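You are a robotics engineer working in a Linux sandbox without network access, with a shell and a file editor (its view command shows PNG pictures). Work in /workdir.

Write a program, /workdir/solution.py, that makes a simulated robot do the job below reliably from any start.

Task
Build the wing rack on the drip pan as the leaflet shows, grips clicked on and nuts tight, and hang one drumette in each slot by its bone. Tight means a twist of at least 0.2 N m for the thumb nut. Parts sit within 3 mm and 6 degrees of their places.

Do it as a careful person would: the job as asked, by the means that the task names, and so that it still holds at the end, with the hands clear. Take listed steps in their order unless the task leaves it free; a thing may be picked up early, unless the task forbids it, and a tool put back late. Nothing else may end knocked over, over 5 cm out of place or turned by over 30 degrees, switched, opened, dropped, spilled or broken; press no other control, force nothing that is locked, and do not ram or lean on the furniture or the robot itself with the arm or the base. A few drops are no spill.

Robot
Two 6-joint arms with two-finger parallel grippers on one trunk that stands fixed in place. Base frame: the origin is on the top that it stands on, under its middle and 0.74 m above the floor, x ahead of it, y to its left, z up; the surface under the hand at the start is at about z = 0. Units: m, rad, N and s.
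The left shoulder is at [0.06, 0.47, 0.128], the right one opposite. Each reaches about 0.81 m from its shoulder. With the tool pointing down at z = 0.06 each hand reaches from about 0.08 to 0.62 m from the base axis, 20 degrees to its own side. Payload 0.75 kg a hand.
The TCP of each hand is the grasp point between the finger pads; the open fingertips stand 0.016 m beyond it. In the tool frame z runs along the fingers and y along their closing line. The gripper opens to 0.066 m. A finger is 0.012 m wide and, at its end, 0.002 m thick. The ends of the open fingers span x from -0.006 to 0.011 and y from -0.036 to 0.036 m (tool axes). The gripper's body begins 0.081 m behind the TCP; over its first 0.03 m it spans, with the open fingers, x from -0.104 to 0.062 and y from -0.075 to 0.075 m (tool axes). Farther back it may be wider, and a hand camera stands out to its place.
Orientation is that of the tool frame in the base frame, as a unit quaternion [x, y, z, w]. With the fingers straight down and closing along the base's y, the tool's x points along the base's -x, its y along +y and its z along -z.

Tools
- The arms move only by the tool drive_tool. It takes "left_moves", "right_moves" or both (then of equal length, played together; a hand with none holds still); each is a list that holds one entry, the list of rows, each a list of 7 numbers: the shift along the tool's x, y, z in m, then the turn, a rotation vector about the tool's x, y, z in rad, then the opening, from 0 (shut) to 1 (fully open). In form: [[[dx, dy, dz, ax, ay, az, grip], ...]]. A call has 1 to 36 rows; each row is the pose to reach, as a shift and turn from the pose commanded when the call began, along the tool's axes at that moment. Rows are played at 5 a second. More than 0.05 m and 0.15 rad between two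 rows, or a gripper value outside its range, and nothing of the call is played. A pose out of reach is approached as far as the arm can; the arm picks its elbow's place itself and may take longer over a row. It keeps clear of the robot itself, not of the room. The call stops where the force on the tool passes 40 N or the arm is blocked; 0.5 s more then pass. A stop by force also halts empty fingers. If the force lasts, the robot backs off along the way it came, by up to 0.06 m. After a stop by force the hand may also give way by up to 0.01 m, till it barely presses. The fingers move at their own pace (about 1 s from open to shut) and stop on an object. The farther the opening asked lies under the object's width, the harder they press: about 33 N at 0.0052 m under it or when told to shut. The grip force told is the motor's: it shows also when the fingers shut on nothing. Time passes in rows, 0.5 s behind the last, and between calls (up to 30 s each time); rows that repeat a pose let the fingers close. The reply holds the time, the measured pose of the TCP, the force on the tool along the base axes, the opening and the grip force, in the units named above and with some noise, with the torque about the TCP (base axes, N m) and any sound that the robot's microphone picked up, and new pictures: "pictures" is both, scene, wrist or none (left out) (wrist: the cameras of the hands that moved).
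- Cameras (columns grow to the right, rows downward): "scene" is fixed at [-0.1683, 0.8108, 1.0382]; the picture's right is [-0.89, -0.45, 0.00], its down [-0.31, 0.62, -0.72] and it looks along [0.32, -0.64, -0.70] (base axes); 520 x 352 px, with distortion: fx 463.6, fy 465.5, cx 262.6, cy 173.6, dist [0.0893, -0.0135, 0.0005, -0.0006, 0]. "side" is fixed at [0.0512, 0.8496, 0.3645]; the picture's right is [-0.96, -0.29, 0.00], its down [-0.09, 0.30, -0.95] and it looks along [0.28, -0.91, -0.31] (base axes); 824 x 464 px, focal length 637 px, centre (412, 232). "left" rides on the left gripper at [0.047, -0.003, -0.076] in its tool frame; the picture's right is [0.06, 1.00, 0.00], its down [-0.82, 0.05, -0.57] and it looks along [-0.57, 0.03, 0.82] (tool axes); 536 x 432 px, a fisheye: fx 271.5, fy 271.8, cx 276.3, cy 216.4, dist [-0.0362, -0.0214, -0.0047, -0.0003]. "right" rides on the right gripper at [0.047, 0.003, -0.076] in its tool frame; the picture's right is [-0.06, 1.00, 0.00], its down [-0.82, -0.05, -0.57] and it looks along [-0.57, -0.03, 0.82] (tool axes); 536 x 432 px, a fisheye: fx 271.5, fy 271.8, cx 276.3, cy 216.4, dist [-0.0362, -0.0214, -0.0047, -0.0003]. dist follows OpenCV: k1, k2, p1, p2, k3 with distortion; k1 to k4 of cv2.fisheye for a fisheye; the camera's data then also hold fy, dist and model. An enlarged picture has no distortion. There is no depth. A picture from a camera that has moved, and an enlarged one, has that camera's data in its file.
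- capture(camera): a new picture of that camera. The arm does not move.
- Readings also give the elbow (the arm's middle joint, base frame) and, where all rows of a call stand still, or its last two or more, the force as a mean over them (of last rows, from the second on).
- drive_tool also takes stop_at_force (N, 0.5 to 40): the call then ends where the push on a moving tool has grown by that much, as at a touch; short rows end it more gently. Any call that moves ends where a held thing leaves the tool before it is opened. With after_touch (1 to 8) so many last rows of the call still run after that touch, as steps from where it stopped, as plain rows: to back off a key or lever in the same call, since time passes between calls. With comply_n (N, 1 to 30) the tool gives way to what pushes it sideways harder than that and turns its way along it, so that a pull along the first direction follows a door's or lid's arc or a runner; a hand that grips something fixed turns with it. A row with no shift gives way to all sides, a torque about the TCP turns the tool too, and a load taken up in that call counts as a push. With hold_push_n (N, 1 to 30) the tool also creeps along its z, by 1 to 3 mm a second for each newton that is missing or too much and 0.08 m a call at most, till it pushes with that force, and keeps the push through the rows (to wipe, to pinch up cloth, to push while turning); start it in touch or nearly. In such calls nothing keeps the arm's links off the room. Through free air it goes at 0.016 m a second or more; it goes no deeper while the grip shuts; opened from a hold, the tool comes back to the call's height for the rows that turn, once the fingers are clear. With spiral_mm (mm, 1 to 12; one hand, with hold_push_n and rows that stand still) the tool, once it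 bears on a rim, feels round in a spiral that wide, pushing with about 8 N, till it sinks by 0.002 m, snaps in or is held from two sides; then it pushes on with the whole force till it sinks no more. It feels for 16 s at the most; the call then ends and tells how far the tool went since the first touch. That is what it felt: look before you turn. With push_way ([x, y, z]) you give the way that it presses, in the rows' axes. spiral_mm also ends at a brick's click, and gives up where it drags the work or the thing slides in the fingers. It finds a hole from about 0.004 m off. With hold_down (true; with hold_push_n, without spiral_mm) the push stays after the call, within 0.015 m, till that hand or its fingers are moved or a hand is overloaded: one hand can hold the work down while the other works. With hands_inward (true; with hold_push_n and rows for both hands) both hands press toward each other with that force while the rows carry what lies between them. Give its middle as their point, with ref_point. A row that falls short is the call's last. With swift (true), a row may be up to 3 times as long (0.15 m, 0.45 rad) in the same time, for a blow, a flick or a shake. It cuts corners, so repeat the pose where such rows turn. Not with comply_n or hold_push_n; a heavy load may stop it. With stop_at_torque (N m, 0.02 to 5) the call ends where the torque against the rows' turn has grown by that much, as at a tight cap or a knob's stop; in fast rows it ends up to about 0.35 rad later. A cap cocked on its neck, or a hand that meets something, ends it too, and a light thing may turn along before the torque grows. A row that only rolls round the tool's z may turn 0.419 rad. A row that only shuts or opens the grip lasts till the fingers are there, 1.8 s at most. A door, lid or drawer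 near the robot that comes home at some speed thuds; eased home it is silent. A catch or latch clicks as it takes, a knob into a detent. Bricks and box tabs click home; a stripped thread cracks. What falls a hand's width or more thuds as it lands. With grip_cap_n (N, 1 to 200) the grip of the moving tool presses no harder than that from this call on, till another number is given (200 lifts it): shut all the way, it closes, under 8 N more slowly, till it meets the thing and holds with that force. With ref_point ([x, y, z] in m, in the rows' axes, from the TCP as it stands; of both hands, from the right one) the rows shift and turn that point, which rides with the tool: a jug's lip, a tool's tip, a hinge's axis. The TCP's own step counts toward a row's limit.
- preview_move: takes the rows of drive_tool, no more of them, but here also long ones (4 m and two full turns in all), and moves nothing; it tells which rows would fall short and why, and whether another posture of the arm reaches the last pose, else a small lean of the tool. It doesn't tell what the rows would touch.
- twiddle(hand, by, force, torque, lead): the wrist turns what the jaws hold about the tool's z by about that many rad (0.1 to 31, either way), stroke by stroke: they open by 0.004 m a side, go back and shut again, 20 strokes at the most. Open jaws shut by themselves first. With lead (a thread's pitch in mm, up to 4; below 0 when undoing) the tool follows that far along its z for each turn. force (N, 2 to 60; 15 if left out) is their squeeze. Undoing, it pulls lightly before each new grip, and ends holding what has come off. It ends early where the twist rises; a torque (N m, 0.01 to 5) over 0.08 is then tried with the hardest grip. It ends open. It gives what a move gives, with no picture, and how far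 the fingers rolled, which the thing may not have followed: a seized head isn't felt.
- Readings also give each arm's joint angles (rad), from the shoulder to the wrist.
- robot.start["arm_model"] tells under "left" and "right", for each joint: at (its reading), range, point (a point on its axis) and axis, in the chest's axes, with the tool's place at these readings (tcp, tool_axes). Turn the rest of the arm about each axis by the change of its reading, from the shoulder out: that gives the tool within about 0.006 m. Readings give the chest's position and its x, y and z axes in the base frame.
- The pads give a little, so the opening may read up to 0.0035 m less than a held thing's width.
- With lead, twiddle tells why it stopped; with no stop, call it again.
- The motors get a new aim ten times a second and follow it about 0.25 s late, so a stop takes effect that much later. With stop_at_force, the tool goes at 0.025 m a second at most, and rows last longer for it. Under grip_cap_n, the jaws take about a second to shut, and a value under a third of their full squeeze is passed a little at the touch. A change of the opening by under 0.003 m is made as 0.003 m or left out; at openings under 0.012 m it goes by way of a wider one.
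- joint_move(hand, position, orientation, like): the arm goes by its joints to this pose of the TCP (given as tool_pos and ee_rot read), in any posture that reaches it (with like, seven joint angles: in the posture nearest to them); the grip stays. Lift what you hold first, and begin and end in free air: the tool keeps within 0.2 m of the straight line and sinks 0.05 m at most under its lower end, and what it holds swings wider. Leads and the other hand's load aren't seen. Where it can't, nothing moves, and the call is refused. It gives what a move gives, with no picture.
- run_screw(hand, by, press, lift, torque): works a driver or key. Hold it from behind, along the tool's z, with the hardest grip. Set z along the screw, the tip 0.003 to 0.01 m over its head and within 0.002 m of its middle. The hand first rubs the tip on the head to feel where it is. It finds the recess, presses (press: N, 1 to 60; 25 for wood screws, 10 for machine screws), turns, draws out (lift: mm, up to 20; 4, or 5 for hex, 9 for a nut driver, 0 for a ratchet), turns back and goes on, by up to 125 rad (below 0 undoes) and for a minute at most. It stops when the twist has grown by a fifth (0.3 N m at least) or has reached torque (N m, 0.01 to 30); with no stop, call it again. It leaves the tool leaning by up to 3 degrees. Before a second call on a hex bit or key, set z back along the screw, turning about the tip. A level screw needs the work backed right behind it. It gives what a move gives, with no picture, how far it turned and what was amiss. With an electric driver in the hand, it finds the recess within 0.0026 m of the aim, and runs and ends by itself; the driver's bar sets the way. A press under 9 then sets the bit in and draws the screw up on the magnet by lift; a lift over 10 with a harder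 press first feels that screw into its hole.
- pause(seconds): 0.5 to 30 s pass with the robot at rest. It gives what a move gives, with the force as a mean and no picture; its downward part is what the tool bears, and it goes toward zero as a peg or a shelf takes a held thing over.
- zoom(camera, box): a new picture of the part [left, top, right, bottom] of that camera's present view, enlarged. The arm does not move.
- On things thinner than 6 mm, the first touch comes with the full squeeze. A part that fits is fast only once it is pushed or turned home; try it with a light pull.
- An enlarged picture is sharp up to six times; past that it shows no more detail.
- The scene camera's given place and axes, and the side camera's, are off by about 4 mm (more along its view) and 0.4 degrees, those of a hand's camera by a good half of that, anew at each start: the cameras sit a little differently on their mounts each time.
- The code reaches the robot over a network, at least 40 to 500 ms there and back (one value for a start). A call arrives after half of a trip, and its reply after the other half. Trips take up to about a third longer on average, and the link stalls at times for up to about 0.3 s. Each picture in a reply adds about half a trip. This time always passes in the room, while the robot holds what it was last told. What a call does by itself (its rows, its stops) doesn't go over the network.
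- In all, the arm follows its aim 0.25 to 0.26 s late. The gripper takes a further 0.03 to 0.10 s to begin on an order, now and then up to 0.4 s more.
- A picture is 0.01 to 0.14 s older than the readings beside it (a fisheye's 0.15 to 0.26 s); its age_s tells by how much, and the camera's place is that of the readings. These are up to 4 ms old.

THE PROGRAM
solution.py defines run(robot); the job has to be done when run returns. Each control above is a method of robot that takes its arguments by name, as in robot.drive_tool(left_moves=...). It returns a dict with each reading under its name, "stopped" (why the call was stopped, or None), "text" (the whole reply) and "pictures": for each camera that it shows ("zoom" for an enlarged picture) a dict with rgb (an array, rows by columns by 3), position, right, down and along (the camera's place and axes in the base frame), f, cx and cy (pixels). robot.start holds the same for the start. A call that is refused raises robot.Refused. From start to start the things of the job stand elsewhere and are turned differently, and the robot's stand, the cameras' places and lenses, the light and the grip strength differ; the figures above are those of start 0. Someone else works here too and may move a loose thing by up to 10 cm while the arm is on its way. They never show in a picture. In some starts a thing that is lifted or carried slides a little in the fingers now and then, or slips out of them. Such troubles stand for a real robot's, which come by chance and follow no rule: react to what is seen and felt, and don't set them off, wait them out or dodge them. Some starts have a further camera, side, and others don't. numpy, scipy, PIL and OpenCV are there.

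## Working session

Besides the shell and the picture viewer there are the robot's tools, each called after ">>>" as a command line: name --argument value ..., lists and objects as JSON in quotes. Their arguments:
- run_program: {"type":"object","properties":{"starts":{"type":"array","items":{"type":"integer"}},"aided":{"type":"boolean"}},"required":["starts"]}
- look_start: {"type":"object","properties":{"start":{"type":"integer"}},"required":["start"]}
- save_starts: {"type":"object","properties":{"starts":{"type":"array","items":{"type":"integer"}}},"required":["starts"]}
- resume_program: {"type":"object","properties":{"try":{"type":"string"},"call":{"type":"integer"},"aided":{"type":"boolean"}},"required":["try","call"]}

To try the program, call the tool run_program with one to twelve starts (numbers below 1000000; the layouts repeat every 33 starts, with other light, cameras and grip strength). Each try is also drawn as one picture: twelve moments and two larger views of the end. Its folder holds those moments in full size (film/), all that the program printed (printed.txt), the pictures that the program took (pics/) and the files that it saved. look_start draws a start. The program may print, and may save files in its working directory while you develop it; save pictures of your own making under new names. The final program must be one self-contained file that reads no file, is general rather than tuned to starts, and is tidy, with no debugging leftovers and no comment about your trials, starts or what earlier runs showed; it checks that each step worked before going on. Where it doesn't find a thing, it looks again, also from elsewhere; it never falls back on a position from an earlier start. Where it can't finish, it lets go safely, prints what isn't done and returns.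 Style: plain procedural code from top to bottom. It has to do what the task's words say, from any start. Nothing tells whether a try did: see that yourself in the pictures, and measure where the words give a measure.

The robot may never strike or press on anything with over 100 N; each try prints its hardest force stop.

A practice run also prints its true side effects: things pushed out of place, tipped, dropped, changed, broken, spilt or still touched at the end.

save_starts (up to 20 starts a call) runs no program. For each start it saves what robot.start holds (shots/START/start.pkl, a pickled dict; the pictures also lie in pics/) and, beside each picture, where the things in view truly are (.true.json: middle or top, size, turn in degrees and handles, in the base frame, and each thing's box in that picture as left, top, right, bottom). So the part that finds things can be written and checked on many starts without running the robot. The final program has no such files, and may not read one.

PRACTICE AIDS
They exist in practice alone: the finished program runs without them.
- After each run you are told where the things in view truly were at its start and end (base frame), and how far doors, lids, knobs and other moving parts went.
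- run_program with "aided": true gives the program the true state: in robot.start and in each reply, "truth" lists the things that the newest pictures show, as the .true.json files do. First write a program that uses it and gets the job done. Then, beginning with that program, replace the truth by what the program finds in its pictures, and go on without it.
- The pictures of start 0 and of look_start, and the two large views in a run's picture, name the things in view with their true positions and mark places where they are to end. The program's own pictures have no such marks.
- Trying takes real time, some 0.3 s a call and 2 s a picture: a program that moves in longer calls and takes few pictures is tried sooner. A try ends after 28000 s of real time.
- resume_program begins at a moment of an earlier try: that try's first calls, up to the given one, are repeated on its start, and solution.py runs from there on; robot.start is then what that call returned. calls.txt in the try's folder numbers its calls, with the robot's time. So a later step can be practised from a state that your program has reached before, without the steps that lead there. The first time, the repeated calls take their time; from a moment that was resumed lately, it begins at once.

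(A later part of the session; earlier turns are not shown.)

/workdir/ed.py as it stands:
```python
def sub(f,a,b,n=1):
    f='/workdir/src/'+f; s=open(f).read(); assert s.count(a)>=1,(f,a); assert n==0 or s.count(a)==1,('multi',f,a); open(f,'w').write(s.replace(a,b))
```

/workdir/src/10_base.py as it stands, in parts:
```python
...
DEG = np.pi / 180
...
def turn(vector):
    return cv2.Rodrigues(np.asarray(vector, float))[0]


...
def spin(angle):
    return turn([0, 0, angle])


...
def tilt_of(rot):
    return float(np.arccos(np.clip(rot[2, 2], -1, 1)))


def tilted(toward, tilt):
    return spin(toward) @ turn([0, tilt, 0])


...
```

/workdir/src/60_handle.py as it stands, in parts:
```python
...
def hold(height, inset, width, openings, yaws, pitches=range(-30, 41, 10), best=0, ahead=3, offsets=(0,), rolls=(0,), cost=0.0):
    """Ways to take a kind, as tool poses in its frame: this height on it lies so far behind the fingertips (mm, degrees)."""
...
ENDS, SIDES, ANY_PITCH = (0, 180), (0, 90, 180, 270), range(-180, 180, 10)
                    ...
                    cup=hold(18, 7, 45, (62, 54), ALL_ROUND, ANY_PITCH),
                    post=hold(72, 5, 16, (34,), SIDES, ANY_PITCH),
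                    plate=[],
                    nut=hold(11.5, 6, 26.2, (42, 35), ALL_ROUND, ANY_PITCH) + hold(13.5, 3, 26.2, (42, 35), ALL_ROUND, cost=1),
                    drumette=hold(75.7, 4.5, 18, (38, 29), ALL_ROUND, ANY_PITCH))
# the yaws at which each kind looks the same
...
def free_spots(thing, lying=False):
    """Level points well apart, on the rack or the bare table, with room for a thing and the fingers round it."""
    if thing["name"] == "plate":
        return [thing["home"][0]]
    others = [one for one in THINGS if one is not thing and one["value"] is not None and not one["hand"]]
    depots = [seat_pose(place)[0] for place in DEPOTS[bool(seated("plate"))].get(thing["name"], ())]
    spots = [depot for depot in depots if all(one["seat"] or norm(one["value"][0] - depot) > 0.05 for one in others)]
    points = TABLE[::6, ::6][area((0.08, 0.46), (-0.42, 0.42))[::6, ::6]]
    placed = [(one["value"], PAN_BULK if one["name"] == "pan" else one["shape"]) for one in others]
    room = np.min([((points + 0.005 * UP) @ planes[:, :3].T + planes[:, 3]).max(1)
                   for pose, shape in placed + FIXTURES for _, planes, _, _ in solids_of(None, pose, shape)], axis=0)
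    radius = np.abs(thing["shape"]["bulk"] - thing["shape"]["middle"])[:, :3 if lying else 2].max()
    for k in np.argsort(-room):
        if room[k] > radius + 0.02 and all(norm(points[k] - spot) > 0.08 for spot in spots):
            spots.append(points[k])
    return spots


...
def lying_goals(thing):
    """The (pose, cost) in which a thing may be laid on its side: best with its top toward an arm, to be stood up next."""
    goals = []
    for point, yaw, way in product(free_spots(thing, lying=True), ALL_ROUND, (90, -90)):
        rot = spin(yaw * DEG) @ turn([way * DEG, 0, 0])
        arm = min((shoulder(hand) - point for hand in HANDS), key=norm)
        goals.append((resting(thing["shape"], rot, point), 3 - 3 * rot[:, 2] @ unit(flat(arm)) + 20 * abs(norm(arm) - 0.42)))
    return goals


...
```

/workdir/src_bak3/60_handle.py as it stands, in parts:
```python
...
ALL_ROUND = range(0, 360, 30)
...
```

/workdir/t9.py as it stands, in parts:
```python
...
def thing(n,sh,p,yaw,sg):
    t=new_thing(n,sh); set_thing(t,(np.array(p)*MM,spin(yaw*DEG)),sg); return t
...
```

```bash
cd /workdir && cat > e1.py <<'EOF'
from ed import sub
sub('60_handle.py','''    goals = []
    for point, yaw, way in product(free_spots(thing, lying=True), ALL_ROUND, (90, -90)):
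        rot = spin(yaw * DEG) @ turn([way * DEG, 0, 0])
''','''    goals, lying = [], thing["value"][1] if tilt_of(thing["value"][1]) < 135 * DEG else tilted(0, 90 * DEG)
    for point, yaw in product(free_spots(thing, lying=True), ALL_ROUND):
        rot = spin(yaw * DEG) @ lying
''')
sub('60_handle.py','''post=hold(72, 5, 16, (34,), SIDES, ANY_PITCH),''','''post=[grasp for height in (90, 72, 45, 20) for grasp in hold(height, 4, 16, (34, 25), SIDES, ANY_PITCH)],''')
sub('60_handle.py','''nut=hold(11.5, 6, 26.2, (42, 35), ALL_ROUND, ANY_PITCH) + hold(13.5, 3, 26.2, (42, 35), ALL_ROUND, cost=1),''','''nut=hold(11.5, 6, 26.2, (42, 35), ALL_ROUND, ANY_PITCH) + hold(13.5, 3, 26.2, (42, 35), ALL_ROUND, cost=1)
                    + hold(8.5, 3, 26.2, (42,), ALL_ROUND, range(120, 241, 10)),''')
sub('60_handle.py','if room[k] > radius + 0.02 and','if room[k] > max(radius + 0.005, upright + 0.02) and')
sub('60_handle.py','''    radius = np.abs(thing["shape"]["bulk"] - thing["shape"]["middle"])[:, :3 if lying else 2].max()
''','''    sizes = np.abs(thing["shape"]["bulk"] - thing["shape"]["middle"]).max(0)
''')
sub('60_handle.py','max(radius + 0.005, upright + 0.02)','max(sizes[0] + 0.02, sizes[2] * lying)')
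EOF
python e1.py; (python t74.py drumette grip > v/o1.txt 2>&1 &) ; timeout 570 python t74.py post nut; cat v/o1.txt
```

```text
post 90 r9(19>19)/8s r9(30>59)/3s r20(10>80)/7s r8(30>59)/2s r5(0>0)/1s r8(30>59)/1s r10(20>70)/5s r5(0>0)/1s
nut 65 r9(45>19)/18s r10(15>59)/2s r5(25>30)/3s r5(35>29)/3s r8(15>30)/11s r5(35>30)/2s r5(35>29)/3s r11(5>50)/21s
nut 90 r21(0>70)/4s r10(0>70)/4s r7(40>30)/2s NONE@165,-104,0/22s r9(20>50)/5s r15(0>70)/7s r10(0>70)/4s r4(20>20)/9s
nut 180 r16(19>90)/5s r13(29>60)/4s r16(19>70)/5s r15(20>90)/4s r12(40>49)/3s r17(29>90)/6s r16(10>90)/6s r10(40>49)/3s
drumette 97 l10(47>50)/2s l20(12>12)/5s l8(37>59)/2s l8(27>70)/1s l7(37>59)/1s l9(27>70)/2s l8(27>70)/1s l4(12>12)/1s
grip 90 r12(0>50)/2s r12(0>50)/2s r12(0>50)/2s r13(0>50)/2s r14(0>50)/3s r12(0>50)/2s r13(0>50)/2s r20(10>50)/4s
grip 180 NONE@322,-324,-53/1s NONE@191,-303,104/1s NONE@172,-317,61/1s NONE@152,-287,74/1s NONE@126,-313,-169/1s NONE@147,-306,1/1s NONE@151,-127,-178/1s NONE@198,-389,-172/1s
```

```bash
cd /workdir && ls && wc -l src/*.py && cat build.sh && cat src/10_base.py src/80_main.py src/90_dev.py
```

```text
__pycache__
ba.py
ba1.pkl
build.sh
cal.pkl
cal_007_start0.pkl
cal_007_start4.pkl
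cal_b0.pkl
cal_b4.pkl
cam.py
cl.py
dv.py
e1.py
e4.py
ed.py
edge.py
explore2.py
explore3.py
explore_head.py
fakebot.py
fv.py
kin.py
ld.py
lg.sh
lgs.sh
mont.py
ms.py
pics
runs
shots
sl.py
sm.py
solution.py
src
src_bak1
src_bak2
src_bak3
src_bak4
st.py
st2.py
start0
t1.py
t10.py
t11.py
t12.py
t13.py
t14.py
t15.py
t16.py
t17.py
t18.py
t19.py
t2.py
t20.py
t21.py
t22.py
t23.py
t24.py
t25.py
t26.py
t27.py
t28.py
t29.py
t3.py
t30.py
t31.py
t32.py
t33.py
t4.py
t40.py
t41.py
t42.py
t43.py
t44.py
t45.py
t46.py
t5.py
t50.py
t51.py
t52.py
t53.py
t54.py
t55.py
t56.py
t57.py
t6.py
t60.py
t61.py
t62.py
t63.py
t64.py
t7.py
t70.py
t71.py
t72.py
t73.py
t74.py
t75.py
t76.py
t8.py
t9.py
v
x.py
   322 src/10_base.py
   231 src/20_shapes.py
   266 src/30_vision.py
   302 src/40_motion.py
    23 src/45_setup.py
   374 src/50_find.py
   437 src/60_handle.py
   279 src/70_job.py
    64 src/80_main.py
   117 src/90_dev.py
  2415 total
#!/bin/bash
# build.sh [dev] : joins src into solution.py
cd /workdir
{ for f in src/[0-8]*.py; do cat $f; printf '\n\n'; done; [ "$1" = dev ] && cat src/90_dev.py; [ -n "$2" ] && cat $2; } > solution.py
python -m py_compile solution.py && wc -l solution.py
from functools import lru_cache
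from itertools import product

import cv2
import numpy as np
from scipy.spatial import ConvexHull
from scipy.spatial.transform import Rotation

MM = 0.001
DEG = np.pi / 180
UP = np.array([0.0, 0.0, 1.0])
HANDS = ("left", "right")
ALL_ROUND = range(0, 360, 30)
PAD = np.array([0.0, 0.0, 0.006])   # the point in the tool frame about which a held thing may pivot
RANDOM = np.random.default_rng(0)

LINK = {}     # the robot and its latest readings
ARM = {}      # per hand: joint model, calibration, what it was told last
BELIEF = {}   # all estimated poses and offsets, with their joint covariance
THINGS = []   # the estimates that stand for things on the table
FIXTURES = []  # (pose, shape) of what never moves


# ---------------------------------------------------------------- geometry

def unit(v):
    v = np.asarray(v, float)
    return v / (np.linalg.norm(v, axis=-1, keepdims=True) + 1e-12)


def norm(v):
    return float(np.linalg.norm(v))


def skew(v):
    return np.array([[0, -v[2], v[1]], [v[2], 0, -v[0]], [-v[1], v[0], 0.0]])


def turn(vector):
    return cv2.Rodrigues(np.asarray(vector, float))[0]


def turn_vector(rot):
    return Rotation.from_matrix(rot).as_rotvec()


def spin(angle):
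    return turn([0, 0, angle])


def wrap(angle, period=2 * np.pi):
    return (angle + period / 2) % period - period / 2


def ramp(value, zero, one):
    return np.clip((value - zero) / (one - zero), 0, 1)


def bearing(v):
    return float(np.arctan2(v[1], v[0]))


def flat(v):
    return np.array([v[0], v[1], 0.0])


def turn_onto(a, b):
    """The rotation vector of the shortest turn from direction a to direction b."""
    axis = np.cross(a, b)
    return unit(axis) * np.arctan2(norm(axis), np.dot(a, b))


def orthonormal(rot):
    u, _, vt = np.linalg.svd(rot)
    return u @ vt


def compose(a, b):
    return a[0] + a[1] @ b[0], a[1] @ b[1]


def inverse(a):
    return -a[1].T @ a[0], a[1].T


def turned_by(pose, yaw):
    return pose[0], pose[1] @ spin(yaw)


def raised(pose, height):
    return pose[0] + height * UP, pose[1]


def tilt_of(rot):
    return float(np.arccos(np.clip(rot[2, 2], -1, 1)))


def tilted(toward, tilt):
    return spin(toward) @ turn([0, tilt, 0])


def pointing_down(yaw, pitch=0.0):
    """Tool axes. At yaw 0 the camera side faces -x; a positive pitch swings the fingers away from it."""
    return spin(yaw) @ np.diag([-1.0, 1.0, -1.0]) @ turn([0, -pitch, 0])


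def yaw_and_lean(rot):
    lean = turn_onto(-UP, rot[:, 2])
    return bearing(-(turn(-lean) @ rot)[:, 0]), lean


# ---------------------------------------------------------------- kinematics

JOINTS = [0, 1, 3, 4, 5, 6]
WRIST_TO_TCP = 0.2
UPPER_ARM, FOREARM, WRIST_REACH = 0.306, 0.3, 0.599
ELBOW_ROOM = 0.07   # how far outward of its shoulder an elbow may swing: a wall may stand there


def forward(hand, q):
    """Tool position and axes, and each joint's axis and a point on it."""
    model = ARM[hand]["model"]
    rot, shift, axes, points = np.eye(3), np.zeros(3), [], []
    for axis, point, change in zip(model["axis"], model["point"], q - model["at"]):
        axes.append(rot @ axis)
        points.append(rot @ point + shift)
        step = turn(axis * change)
        shift = shift + rot @ (point - step @ point)
        rot = rot @ step
    return rot @ model["tcp"] + shift, rot @ model["rot"], np.array(axes), np.array(points)


def jacobian(axes, points, about):
    return np.vstack([np.cross(axes, about - points).T, axes.T])


def solve_joints(hand, pose, q):
    for _ in range(40):
        pos, rot, axes, points = forward(hand, q)
        error = np.r_[pose[0] - pos, turn_vector(pose[1] @ rot.T)]
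        if np.abs(error).max() < 2e-6:
            break
        jac = jacobian(axes, points, pos)
        step = np.linalg.solve(jac.T @ jac + 1e-6 * np.eye(6), jac.T @ error)
        q = q + step * min(1.0, 0.3 / (np.abs(step).max() + 1e-12))
    return q


def read_pose(hand):
    reading = LINK["reading"]
    return np.array(reading[hand + "_tool_pos"]), Rotation.from_quat(reading[hand + "_ee_rot"]).as_matrix()


def read_joints(hand):
    return solve_joints(hand, read_pose(hand), np.array(LINK["reading"][hand + "_joint angles"])[JOINTS])


def opening(hand):
    return LINK["reading"][hand + "_grip_width"]


def tool_pose(hand):
    """Where the tool truly is, by the readings and the calibration."""
    return forward(hand, read_joints(hand) + ARM[hand]["offsets"]["value"])[:2]


def other(hand):
    return HANDS[hand == "left"]


def side_of(hand):
    return 1 if hand == "left" else -1


def shoulder(hand):
    return ARM[hand]["model"]["point"][1]


def wrist_of(hand, pose):
    return pose[0] - WRIST_TO_TCP * pose[1][:, 2] - shoulder(hand)


def reach_limits(hand, wrist):
    """The least and greatest level distance from the shoulder for a wrist at this height and bearing."""
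    back = min(ELBOW_ROOM / max(-side_of(hand) * unit(flat(wrist))[1], 1e-6), 0.16)
    least = np.sqrt(max(FOREARM ** 2 - (wrist[2] - np.sqrt(UPPER_ARM ** 2 - back ** 2)) ** 2, 0)) - back
    return max(least, 0.125), np.sqrt(max(WRIST_REACH ** 2 - wrist[2] ** 2, 0.02))


def spare_reach(hand, pose):
    wrist = wrist_of(hand, pose)
    least, greatest = reach_limits(hand, wrist)
    return min(norm(wrist[:2]) - least, greatest - norm(wrist[:2]))


def within_reach(hand, pose):
    """The pose, shifted toward or away from the shoulder if the arm needs that."""
    wrist = wrist_of(hand, pose)
    return pose[0] - flat(wrist) + np.clip(norm(wrist[:2]), *reach_limits(hand, wrist)) * unit(flat(wrist)), pose[1]


def roll_of(hand, pose):
    """About how far the wrist has to roll for this pose."""
    return wrap(yaw_and_lean(pose[1])[0] - bearing(wrist_of(hand, pose)))


def bend_of(hand, pose):
    """The angle between forearm and tool at this pose."""
    wrist = wrist_of(hand, pose)
    span = norm(wrist)
    slope = np.arcsin(wrist[2] / span) - np.arccos(min((FOREARM ** 2 + span ** 2 - UPPER_ARM ** 2) / (2 * FOREARM * span), 1))
    return np.arccos(np.clip((np.cos(slope) * unit(flat(wrist)) + np.sin(slope) * UP) @ pose[1][:, 2], -1, 1))


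def can_reach(hand, pose):
    return spare_reach(hand, pose) >= 0 and abs(roll_of(hand, pose)) < 160 * DEG and 20 * DEG < bend_of(hand, pose) < 121 * DEG


# ---------------------------------------------------------------- cameras

def camera_pose(picture):
    axes = np.column_stack([picture["right"], picture["down"], picture["along"]])
    return np.array(picture["position"], float), orthonormal(axes)


def to_pixels(lens, points):
    """Points in the camera's axes to pixels."""
    x, y, z = points[..., 0], points[..., 1], points[..., 2]
    if lens.get("model") == "fisheye":
        radius = np.hypot(x, y) + 1e-9
        angle = np.minimum(np.arctan2(radius, z), 1.35)
        k, square = lens["dist"], angle * angle
        scale = angle * (1 + square * (k[0] + square * (k[1] + square * (k[2] + square * k[3])))) / radius
    else:
        scale = 1 / np.maximum(z, 1e-4)
    return np.stack([lens["f"] * x * scale + lens["cx"], lens.get("fy", lens["f"]) * y * scale + lens["cy"]], -1)


def to_rays(lens, pixels):
    pixels = np.asarray(pixels, float)
    a = (pixels[..., 0] - lens["cx"]) / lens["f"]
    b = (pixels[..., 1] - lens["cy"]) / lens.get("fy", lens["f"])
    if lens.get("model") != "fisheye":
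        return unit(np.stack([a, b, np.ones_like(a)], -1))
    bent, k = np.hypot(a, b) + 1e-9, lens["dist"]
    angle = bent
    for _ in range(10):
        square = np.minimum(angle, 1.35) ** 2
        angle = bent / (1 + square * (k[0] + square * (k[1] + square * (k[2] + square * k[3]))))
    return np.stack([a / bent * np.sin(angle), b / bent * np.sin(angle), np.cos(angle)], -1)


# ---------------------------------------------------------------- what is believed

def new_estimate(sigma, **fields):
    size, count = len(BELIEF["cov"]), len(sigma)
    BELIEF["cov"] = np.pad(BELIEF["cov"], (0, count))
    estimate = dict(fields, index=np.arange(size, size + count))
    BELIEF["estimates"].append(estimate)
    forget(estimate, sigma)
    return estimate


def twists_of(pos, rot):
    """How small changes of a pose, given along the axes rot, move things in the base frame."""
    return np.block([[rot, skew(pos) @ rot], [np.zeros((3, 3)), rot]])


def forget(estimate, sigma, pivot=(0, 0, 0)):
    """Cut an estimate loose from all others and give it this uncertainty, its turns being about the pivot."""
    index, cov, root = estimate["index"], BELIEF["cov"], twists_of(pivot, np.eye(3)) * sigma
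    cov[index, :] = cov[:, index] = 0
    cov[np.ix_(index, index)] = root @ root.T


def loosen(estimate, sigma):
    index = estimate["index"]
    BELIEF["cov"][index, index] += np.square(sigma)


def nudged(value, step):
    if isinstance(value, tuple):
        return value[0] + step[:3], turn(step[3:]) @ value[1]
    return value + step


def spread(xy, z=0.2, yaw=0.0, lean=0.1):
    """Standard deviations of a pose, given in mm and degrees."""
    x, y = np.broadcast_to(xy, 2)
    return np.array([x * MM, y * MM, z * MM, lean * DEG, lean * DEG, max(yaw, 0.01) * DEG])


def new_thing(name, shape):
    THINGS.append(new_estimate(spread(1), name=name, shape=shape, value=None, hand=None, seat=None, plan=None,
                               tried=[], home=None, width=0.0, inspected=False, lost=False, clicked=False, pushed=False))


def named(name):
    return [thing for thing in THINGS if thing["name"] == name]


def set_thing(thing, pose, sigma, hand=None):
    """Say where a thing is: in the base frame or, with hand, in that tool's frame."""
    thing["value"], thing["hand"] = (np.array(pose[0], float), pose[1]), hand
    forget(thing, sigma, PAD - pose[0] if hand else flat(pose[1] @ thing["shape"]["middle"]))


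def pose_of(thing):
    return compose(tool_pose(thing["hand"]), thing["value"]) if thing["hand"] else thing["value"]


def spot_on(thing, x=0.0, y=0.0, z=0.0):
    pos, rot = pose_of(thing)
    return pos + rot @ [x, y, z]


def middle_of(thing):
    return spot_on(thing, *thing["shape"]["middle"])


def heading(thing):
    return bearing(pose_of(thing)[1][:, 0])
def recover():
    """After trouble: get the hands empty and clear, and know where the pan is."""
    call("pause", seconds=1)
    for hand in HANDS:
        thing = held_by(hand)
        if thing and (thing["name"] == "pan" or engaged(thing)):
            thing["lost"] = thing["name"] == "pan"
            let_go(hand)
        elif slipped_out(hand):
            lose(thing)
            let_go(hand)
        elif thing:
            press(hand, 0)
            rise(hand, 0.02, 0.008)
        elif clearance(aim_of(hand), opening(hand), surroundings(hand, alone=True)) < 0.01:
            set_grip(hand, opening(hand) + 0.008)
            rise(hand, 0.05)
    if named("pan")[0]["lost"]:
        find_pan()
    for hand in filter(held_by, HANDS):
        put_away(hand)


def accomplish(step, *details):
    """Try a step until it has worked. Tells whether it has."""
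    troubled = False
    for thing in THINGS:
        thing["tried"] = []
    for _ in range(10):
        try:
            if troubled:
                recover()
            troubled = False
            if step(*details):
                return True
        except (Trouble, ValueError) as trouble:
            print("Trouble:", trouble)
            note("TROUBLE", trouble)
            troubled = True
    return False


def stand_clear():
    recover()
    for hand in HANDS:
        park(hand)
    return True


def work_through(pending):
    for label, *step in list(pending):
        note("STEP", label)
        if not accomplish(*step):
            break
        pending.pop(0)
        JOB["done"] = label; keep_state(label.replace(" ", "_"))
    if not accomplish(stand_clear):
        print("The hands could not be drawn clear.")
    print("Not done: " + ", ".join(label for label, *_ in pending) if pending else "The rack is built and all twelve drumettes hang.")


def run(robot):
    set_up(robot)
    work_through(steps())
# ---------------------------------------------------------------- development only
import pickle, traceback, os, time as _time, copy as _copy
np.set_printoptions(precision=1, suppress=True, linewidth=200)
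DEV = dict(n=0, calls=0, log=None, t0=0)
JOB = dict(done=None)


def note(*a):
    if DEV["log"] is None:
        DEV["log"] = open("log.txt", "w")
    print("%4d %6.1f" % (DEV["calls"], LINK["reading"]["time"]), *["%.2f" % x if isinstance(x, (float, np.floating)) else x for x in a], file=DEV["log"], flush=True)


def keep_state(name):
    shapes = {id(s): k for k, s in SHAPES.items()}
    saved = [(t, t["shape"]) for t in THINGS]
    for t, s in saved:
        t["shape"] = shapes.get(id(s), s)
    pickle.dump((ARM, BELIEF, THINGS, DEV["calls"], {k: v for k, v in LINK["reading"].items() if k not in ("pictures", "arm_model")}, FIXTURES, globals().get("JOB")), open("state_%s.pkl" % name, "wb"))
    for t, s in saved:
        t["shape"] = s
    note("state", name)


def take_state(data):
    a, b, c, DEV["calls"], reading, f, job = data
    ARM.clear(); ARM.update(a); BELIEF.clear(); BELIEF.update(b); THINGS[:] = c; FIXTURES[:] = f
    LINK["reading"] = reading
    if job is not None:
        JOB.clear(); JOB.update(job)
    for t in THINGS:
        if isinstance(t["shape"], str) or "corners" not in t["shape"]:
            t["shape"] = SHAPES[t["name"]]
        for k, v in dict(plan=None, home=t["value"], inspected=t["name"] not in ("grip", "cup", "nut"), lost=False, tried=[], width=0.0, clicked=False, pushed=False).items():
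            t.setdefault(k, v)
    for k, (pose, shape) in enumerate(FIXTURES):
        if "corners" not in shape:
            shape["corners"] = shape["bulk"]


def resume(robot):
    import glob
    LINK["robot"] = robot
    found = []
    for log in sorted(glob.glob("/workdir/runs/*/log.txt"))[::-1]:
        for l in open(log):
            w = l.split()
            if len(w) == 4 and w[2] == "state" and w[3] not in ("holding", "end") and -0.11 < robot.start["time"] - float(w[1]) < 2.5:
                data = pickle.load(open(log[:-7] + "state_%s.pkl" % w[3], "rb"))
                if "left_tool_pos" not in robot.start or max(np.abs(np.array(data[4][h + "_tool_pos"]) - robot.start[h + "_tool_pos"]).max() for h in HANDS) < 0.002:
                    found.append((log, w[3], data))
    print("resuming", [f[:2] for f in found][:3])
    take_state(found[0][2])
    labels = [s[0] for s in steps()]
    done = JOB.get("done")
    return steps()[labels.index(done) + 1 if isinstance(done, str) else 1:]


_call, _match, _make_view, _run = call, match, make_view, run


def call(control, **arguments):
    reply = _call(control, **arguments)
    DEV["calls"] += 1
    if "left_tool_pos" in reply:
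        extra = [l for l in reply["text"].split("\n") if l and not l.startswith(("left_", "right_", "chest", "time")) and "joints allow" not in l]
        if extra or reply["stopped"]:
            note("  *", control, reply["stopped"], " | ".join(extra)[:400])
    with open("replies.pkl", "ab") as f:
        pickle.dump((DEV["calls"], control, arguments, {k: v for k, v in reply.items() if k != "pictures"}, {h: _copy.deepcopy({k: ARM[h].get(k) for k in ("joints", "command", "way", "bias")}) for h in HANDS}), f)
    return reply


def make_view(hand, picture):
    view = _make_view(hand, picture)
    DEV["n"] += 1
    view["n"] = DEV["n"]
    pickle.dump(dict(view, image=cv2.imencode(".png", picture["rgb"])[1]), open("view_%03d.pkl" % DEV["n"], "wb"))
    return view


def overlay(view, things, text=""):
    image = np.ascontiguousarray(view["image"][..., ::-1]).clip(0, 255).astype(np.uint8)
    solids = blockers(view)
    for t in things:
        if t["value"] is not None:
            for u in expected_edges(view, t, solids)[1]:
                cv2.circle(image, tuple(int(x) for x in u * 16), 12, (0, 255, 0), -1, cv2.LINE_AA, 4)
    cv2.putText(image, str(text), (3, 16), 0, 0.5, (255, 255, 0), 1)
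    return image


def match(views, things, need=np.inf):
    if DEV.get("offline") or np.isinf(need).all():
        return _match(views, things, need)
    DEV["f"] = DEV.get("f", 0) + 1
    name = "%03d_%d" % (views[-1]["n"] if views else 0, DEV["f"])
    saved = DEV["log"]; DEV["log"] = open(os.devnull, "w"); keep_state("fit" + name); DEV["log"] = saved
    pickle.dump(([v["n"] for v in views], [[t is x for x in THINGS].index(True) for t in things], need), open("args_fit%s.pkl" % name, "wb"))
    before = [t["value"] for t in things]
    results = _match(views, things, need)
    shares = np.array([r["share"] for r in results])
    note("fit", name, " ".join("%s %.2f d%s r%s" % (t["name"], s, (t["value"][0] - b[0]) * 1000, turn_vector(t["value"][1] @ b[1].T) / DEG) for t, s, b in zip(things, shares, before)), "" if (shares >= need).all() else "REJECTED")
    for v in views:
        cv2.imwrite("fit_%s_%03d.jpg" % (name, v["n"]), overlay(v, things, name + " " + " ".join("%s %.2f" % (t["name"], s) for t, s in zip(things, shares))))
    return results


def run(robot):
    t0 = _time.time()
    try:
        work_through(resume(robot)) if robot.start["time"] > 1 else _run(robot)
    except Exception:
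        print(traceback.format_exc()[-900:])
        note(traceback.format_exc())
    note("end", "real", _time.time() - t0, "cpu", _time.process_time(), "rss", __import__("resource").getrusage(0).ru_maxrss // 1000)
    keep_state("end")
```

```bash
cd /workdir && cat src/40_motion.py src/45_setup.py
```

```text
# ---------------------------------------------------------------- moving an arm
# Poses are true poses. Each is turned into the command that makes the soft, sticky joints stop there.

STIFFNESS = np.array([43.0, 265, 227, 10, 37, 10.4])           # N m per rad
SAG = np.array([0, 3.0, 3.0, 15, 12, 0]) * 1e-3                # rad per N m of the arm's own weight
PLAY = np.array([3.2, 10.5, 6.5, 1.2, 1.2, 5.0]) * 1e-3         # rad lost to friction
FULL_OPENING = 0.066


class Trouble(Exception):
    """A step did not work; it may be tried again."""


def lose(thing):
    """Mark a thing as one that has to be searched for. Returns the trouble to raise."""
    thing.update(lost=True, seat=None)
    return Trouble(f"a {thing['name']} is not where it was")


def call(control, **arguments):
    try:
        reply = getattr(LINK["robot"], control)(**arguments)
    except LINK["robot"].Refused as refusal:
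        raise Trouble(f"{control} was refused: {refusal}") from refusal
    if "left_tool_pos" in reply:
        LINK["reading"] = reply
    for grip in named("grip"):
        grip["clicked"] |= bool(grip["hand"]) and "snap" in str(reply.get("heard"))
    return reply


def held_by(hand):
    return next((thing for thing in THINGS if thing["hand"] == hand), None)


def aim_of(hand):
    """The true pose that the hand was last sent to."""
    return forward(hand, ARM[hand]["joints"] + ARM[hand]["offsets"]["value"])[:2]


def slipped_out(hand):
    thing = held_by(hand)
    return thing is not None and opening(hand) < 0.5 * thing["width"]


def command_for(hand, push=None):
    """The pose to command for the wanted joint angles, pushing with this force."""
    arm = ARM[hand]
    push = arm["push"] if push is None else push
    pos, rot, axes, points = forward(hand, arm["joints"] + arm["offsets"]["value"])
    wrist = pos - WRIST_TO_TCP * rot[:, 2]
    weights = ((1, 7.8, 0.3 * points[1] + 0.7 * points[2]), (2, 7.2, 0.37 * points[2] + 0.63 * wrist),
               (4, 7.0, wrist + 0.09 * rot[:, 2]))
    torque = sum(weight * jacobian(axes, points, at)[2] * (np.arange(6) <= last) for last, weight, at in weights)
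    extra = SAG * torque + PLAY * arm["way"] + arm["bias"] + push @ jacobian(axes, points, pos)[:3] / STIFFNESS
    return forward(hand, arm["joints"] + extra)[:2]


def take_stock(hand):
    """After a call that ended on its own: go on from where the hand is."""
    arm = ARM[hand]
    arm.update(joints=read_joints(hand), command=read_pose(hand), way=np.zeros(6), bias=np.zeros(6),
               push=np.zeros(3), in_step=False)


def get_in_step(hand):
    """Give the command anew in the base frame, since rows only tell changes. The hand must be free."""
    if not ARM[hand]["in_step"]:
        pos, rot = command_for(hand)
        call("joint_move", hand=hand, position=pos.tolist(), orientation=Rotation.from_matrix(rot).as_quat().tolist())
        ARM[hand].update(command=(pos, rot), in_step=True)


def play(hand, commands, **options):
    arm, rows, last = ARM[hand], [], ARM[hand]["command"]
    for pos, rot in commands:
        shift, twist = pos - last[0], turn_vector(rot @ last[1].T)
        count = int(max(norm(shift) / 0.049, norm(twist) / 0.148)) + 1
        rows += [nudged(last, np.r_[shift, twist] * (k + 1) / count) for k in range(count)]
        last = pos, rot
    for first in range(0, len(rows), 36):
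        steps = [compose(inverse(arm["command"]), pose) for pose in rows[first:first + 36]]
        moves = [[*shift.tolist(), *turn_vector(twist).tolist(), arm["grip"]] for shift, twist in steps]
        reply = call("drive_tool", **{hand + "_moves": [moves]}, **options)
        arm["command"] = rows[first:first + 36][-1]
        if reply["stopped"]:
            take_stock(hand)
            raise Trouble(f"the {hand} hand was stopped: {reply['stopped']}")
    (pos, rot), aim = tool_pose(hand), aim_of(hand)
    if norm(pos - aim[0]) > 0.04 or norm(turn_vector(rot @ aim[1].T)) > 0.25:
        take_stock(hand)
        get_in_step(hand)
        raise Trouble(f"the {hand} hand did not get to where it was sent")
    if slipped_out(hand):
        raise Trouble(f"the {held_by(hand)['name']} slipped out of the fingers")


def follow(hand, poses, rest=0):
    arm, commands = ARM[hand], []
    for pose in poses:
        joints = solve_joints(hand, pose, arm["joints"] + arm["offsets"]["value"]) - arm["offsets"]["value"]
        arm["way"] = np.clip(arm["way"] + (joints - arm["joints"]) / 0.002, -1, 1)
        arm["joints"] = joints
        commands.append(command_for(hand))
    play(hand, commands + commands[-1:] * rest)


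def between(hand, start, end, step, ease=False):
    """Poses on the straight way, turning the way round that the wrist can."""
    (yaw, lean), (end_yaw, end_lean) = yaw_and_lean(start[1]), yaw_and_lean(end[1])
    swing = wrap((end_yaw - roll_of(hand, end)) - (yaw - roll_of(hand, start)))
    change = roll_of(hand, end) - roll_of(hand, start) + swing
    angle = np.hypot(change, norm(end_lean - lean))
    count = int(max(norm(end[0] - start[0]) / step, angle / min(0.14, 8 * step))) + 1
    shares = list(np.arange(1, count + 1) / count)
    if ease:
        shares[-1:] = 1 - np.array([0.45, 0.15, 0]) / count
    return [within_reach(hand, (start[0] + share * (end[0] - start[0]),
                                turn(lean + share * (end_lean - lean)) @ pointing_down(yaw + share * change)))
            for share in shares]


def move(hand, pose, step=0.012, rest=0):
    follow(hand, between(hand, aim_of(hand), pose, step, ease=step > 0.005), rest)


def rise(hand, height, step=0.012):
    move(hand, raised(aim_of(hand), height), step)


def settle(hand, tolerance=1.2 * MM, height=3 * MM, tip=None, roll=0.009):
    """Correct until the tip (a point in the tool frame) is this near its aim.

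    The heavy joints stick, so the last millimetres sideways are made up with the wrist.
    """
    arm, tip = ARM[hand], np.zeros(3) if tip is None else tip
    for attempt in range(8):
        joints = read_joints(hand)
        pos, rot, axes, points = forward(hand, joints + arm["offsets"]["value"])
        rates, error = jacobian(axes, points, pos + rot @ tip)[:3], arm["joints"] - joints
        miss = rates @ error
        stretch = jacobian(axes, points, pos - WRIST_TO_TCP * rot[:, 2])[:2, 1:3] @ error[1:3]
        heavy = abs(miss[2]) > height or norm(stretch) > 3 * MM
        step = error * [abs(error[0]) > 0.004, heavy, heavy, 0, 0, abs(error[5]) > roll]
        if abs(miss[2]) < height and norm(miss[:2]) < tolerance and (attempt > 2 or not step.any()):
            break
        arm["way"] = np.where(np.abs(step) > 0.002, np.sign(step), arm["way"])
        step *= 0.8
        step[3:5] = np.linalg.lstsq(rates[:2, 3:5], (miss - rates @ step)[:2], rcond=0.05)[0]
        step[3:5] *= 0.6 + 0.4 * ramp(norm(step[3:5]), 0.005, 0.015)
        arm["bias"] = np.clip(arm["bias"] + step, -0.025, 0.025)
        play(hand, [command_for(hand)] * 2)
    return miss


def press(hand, force):
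    """Build up a downward push from where the hand is aimed, or take it back."""
    start, end = ARM[hand]["push"], -force * UP
    ARM[hand]["push"], rows = end, int(norm(end - start) / 4) + 1
    if norm(end - start):
        play(hand, [command_for(hand, start + min(row / rows, 1) * (end - start)) for row in range(1, rows + 2)])


def set_grip(hand, width, **options):
    ARM[hand]["grip"] = float(np.clip(width / FULL_OPENING, 0, 1))
    play(hand, [ARM[hand]["command"]], **options)


def roll(hand, angle, width, step=0.41, **options):
    """Set the opening, then roll the tool about its own axis. Tells why it was stopped, if it was."""
    arm = ARM[hand]
    arm["grip"] = width / FULL_OPENING
    rows = [[0, 0, 0, 0, 0, float(part), arm["grip"]] for part in np.linspace(0, angle, int(abs(angle) / step) + 2)]
    stopped = call("drive_tool", **{hand + "_moves": [rows]}, **options)["stopped"]
    sense = np.sign(arm["model"]["axis"][5] @ arm["model"]["rot"][:, 2])
    arm.update(joints=arm["joints"] + [0, 0, 0, 0, 0, sense * angle], command=turned_by(arm["command"], angle))
    if stopped:
        take_stock(hand)
    return stopped


# ---------------------------------------------------------------- keeping clear

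def gap_to(points, shape):
    return min((points @ planes[:, :3].T + planes[:, 3]).max(1).min() for planes in shape["solids"])


def surroundings(hand, ignore=(), alone=False):
    """What this hand may run into, as (pose, shape)."""
    found = [(pose_of(thing), thing["shape"]) for thing in THINGS
             if thing["value"] is not None and thing["hand"] != hand and not any(thing is one for one in ignore)]
    return found + FIXTURES + [(tool_pose(other(hand)), shape) for shape in (HAND_BODY, fingers_shape(66)) if not alone]


def least_gap(parts, things, enough=0.03):
    """The least gap between two lists of (pose, shape)."""
    least = enough
    for (pos, rot), shape in parts:
        points = shape["bulk"] @ rot.T + pos
        low, high = points.min(0) - least, points.max(0) + least
        for (at, axes), solid in things:
            if norm(np.clip(at, low, high) - at) < solid["size"]:
                near = solid["bulk"] @ axes.T + at
                if (near.min(0) < high).all() and (near.max(0) > low).all():
                    least = min(least, gap_to((near - pos) @ rot, shape), gap_to((points - at) @ axes, solid))
    return least


def clearance(pose, width, things, load=None, enough=0.03):
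    """The least gap between the hand at this pose, with its load (pose in the hand, shape), and the things."""
    parts = [(pose, HAND_BODY), (pose, fingers_shape(round(width / MM)))]
    return least_gap(parts + ([(compose(pose, load[0]), load[1])] if load else []), things, enough)


def posture_cost(hand, pose, width, lift=0.0):
    """How awkward it is for the arm to stand here, over the bare table, and to rise by lift."""
    tips, body = lowest_of(pose, fingers_shape(round(width / MM))), lowest_of(pose, HAND_BODY)
    if tips < 0.001 or body < 0.008 or not can_reach(hand, pose) or not can_reach(hand, raised(pose, lift)):
        return np.inf
    spare = min(spare_reach(hand, pose), spare_reach(hand, raised(pose, lift)))
    return (3 * ramp(spare, 0.035, 0) ** 2 + (roll_of(hand, pose) / np.pi) ** 2 + (np.arccos(min(-pose[1][2, 2], 1)) / 0.65) ** 2
            + 2 * ramp(tips, 0.004, 0.001) + 2 * ramp(body, 0.025, 0.008))


def backed_off(pose, distance):
    """The tool pose drawn up so far along the fingers' inner faces."""
    closing = pose[1][:, 1]
    return pose[0] + distance * unit(UP - closing[2] * closing), pose[1]


def crowding_cost(pose, width, things, lift=0.0):
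    """How near the hand comes to these things when it stands here and when it rises by lift."""
    poses = pose, backed_off(pose, lift)
    body = least_gap([(one, HAND_BODY) for one in poses], things, 0.02)
    gap = least_gap([(one, fingers_shape(round(width / MM))) for one in poses], things, min(body, 0.006))
    return 4 * ramp(gap, 0.006, 0) ** 2 + 40 * ramp(gap, 0.0005, -0.005) + 4 * ramp(body, 0.02, 0) ** 2


def cheapest(options, further_cost, limit=24.0):
    """The option whose cost is least once the further cost, which is slow to reckon, is added. None if none will do."""
    best = None
    for option in sorted(options, key=lambda option: option["cost"]):
        cost = option["cost"] + further_cost(option) if option["cost"] < limit else limit
        if cost < limit:
            best, limit = dict(option, cost=cost), cost
    return best


def travel(hand, goal, rest=2):
    """Go to a pose in free air, as high over the things as need be."""
    arm, thing = ARM[hand], held_by(hand)
    start, goal, things = aim_of(hand), within_reach(hand, goal), surroundings(hand)
    load, width = thing and (thing["value"], thing["shape"]), opening(hand)
    hang = start[0][2] - lowest_of(compose(start, load[0]), load[1]) if thing else 0
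    lowest = max(hang, 0.02) + (0.11 if norm(flat(goal[0] - start[0])) > 0.08 else 0)
    step, routes = 0.025 if thing else 0.04, []
    ends = [clearance(pose, width, things, load) for pose in (start, goal)]
    for height in lowest + np.arange(0, 0.25, 0.03):
        over = [within_reach(hand, raised(pose, max(0, height - pose[0][2]))) for pose in (start, goal)]
        stops = [start] + [pose for pose, end in zip(over, (start, goal)) if pose[0][2] > end[0][2] + MM] + [goal]
        legs = list(zip(stops, stops[1:]))
        short = max(min(0.025, *(gap + 0.25 * norm(pose[0] - end[0]) for gap, end in zip(ends, (start, goal))))
                    - clearance(pose, width, things, load) for a, b in legs for pose in between(hand, a, b, 0.03))
        routes.append((short, height, legs))
        if short < 4 * MM:
            break
    legs = min(routes, key=lambda route: route[0] + 0.02 * route[1])[2]
    arm["bias"] = np.zeros(6)
    follow(hand, [pose for a, b in legs for pose in between(hand, a, b, step, ease=True)], rest)
    get_in_step(hand)


def park(hand):
    """Rest the hand beside its own shoulder, out of the other's way."""
    place = np.array([0.3, 0.45 * side_of(hand), 0.27])
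    if norm(aim_of(hand)[0] - place) > 0.05:
        travel(hand, (place, pointing_down(0)), rest=0)


# ---------------------------------------------------------------- taking pictures

def viewpoint(hand, point, yaw, distance, pitch, off):
    """The tool pose whose camera sees the point so far off the fingers' direction."""
    rot = pointing_down(yaw, pitch)
    camera = point - distance * rot @ [-np.sin(off), 0, np.cos(off)]
    return camera - rot @ ARM[hand]["mount"]["value"][0], rot


def wide_view(hand):
    return make_view(hand, call("capture", camera=hand)["pictures"][hand])


def close_view(hand, points, margin=12):
    """An enlarged picture of these points, or the whole one if they spread too far."""
    arm = ARM[hand]
    pos, rot = compose(tool_pose(hand), arm["mount"]["value"])
    pixels = to_pixels(arm["lens"], (np.array(points) - pos) @ rot)
    middle, half = (pixels.max(0) + pixels.min(0)) / 2, np.maximum(np.ptp(pixels, axis=0) / 2 + margin, 36)
    corners = np.clip([middle - half, middle + half], 0, arm["size"])
    if half.max() > 150 or np.ptp(corners, axis=0).min() < 30:
        return wide_view(hand)
    return make_view(hand, call("zoom", camera=hand, box=corners.astype(int).ravel().tolist())["pictures"]["zoom"])
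def set_up(robot):
    start = robot.start
    LINK.update(robot=robot, reading=start)
    BELIEF.update(cov=np.zeros((0, 0)), estimates=[])
    THINGS.clear()
    chest, level = np.array(start["chest position"]), np.eye(3)
    for hand in HANDS:
        given, picture = start["arm_model"][hand], start["pictures"][hand]
        model = dict(at=np.array(given["at"])[JOINTS], axis=unit(np.array(given["axis"])[JOINTS]),
                     point=np.array(given["point"])[JOINTS] + chest, tcp=np.array(given["tcp"]) + chest,
                     rot=orthonormal(np.array(given["tool_axes"]).T), range=np.array(given["range"])[JOINTS].T)
        mount = compose(inverse(read_pose(hand)), camera_pose(picture))
        ARM[hand] = dict(model=model, given_mount=mount, grip=1.0, table=[], size=picture["rgb"].shape[1::-1],
                         lens={key: picture[key] for key in ("f", "fy", "cx", "cy", "dist", "model")},
                         offsets=new_estimate([0.02, 0.015, 0.02, 0.035, 0.04, 0.035], value=np.zeros(6)),
                         mount=new_estimate(spread(2.5, 2.5, 0.3, 0.3), value=mount))
        take_stock(hand)
    for name, count in dict(pan=1, leaflet=1, grip=2, cup=1, post=2, plate=1, nut=2, drumette=12).items():
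        for _ in range(count):
            new_thing(name, SHAPES[name])
    pole = plain_shape(lathe([(50, 0), (50, 45), (24, 110)], 12), lathe([(24, 0), (24, 700)], 12))
    base = plain_shape(lathe([(110, 0), (110, 20), (65, 80), (65, 170)], 12))
    FIXTURES[:] = [((np.zeros(3), level), pole)] + [((flat(shoulder(hand)), level), base) for hand in HANDS]
```

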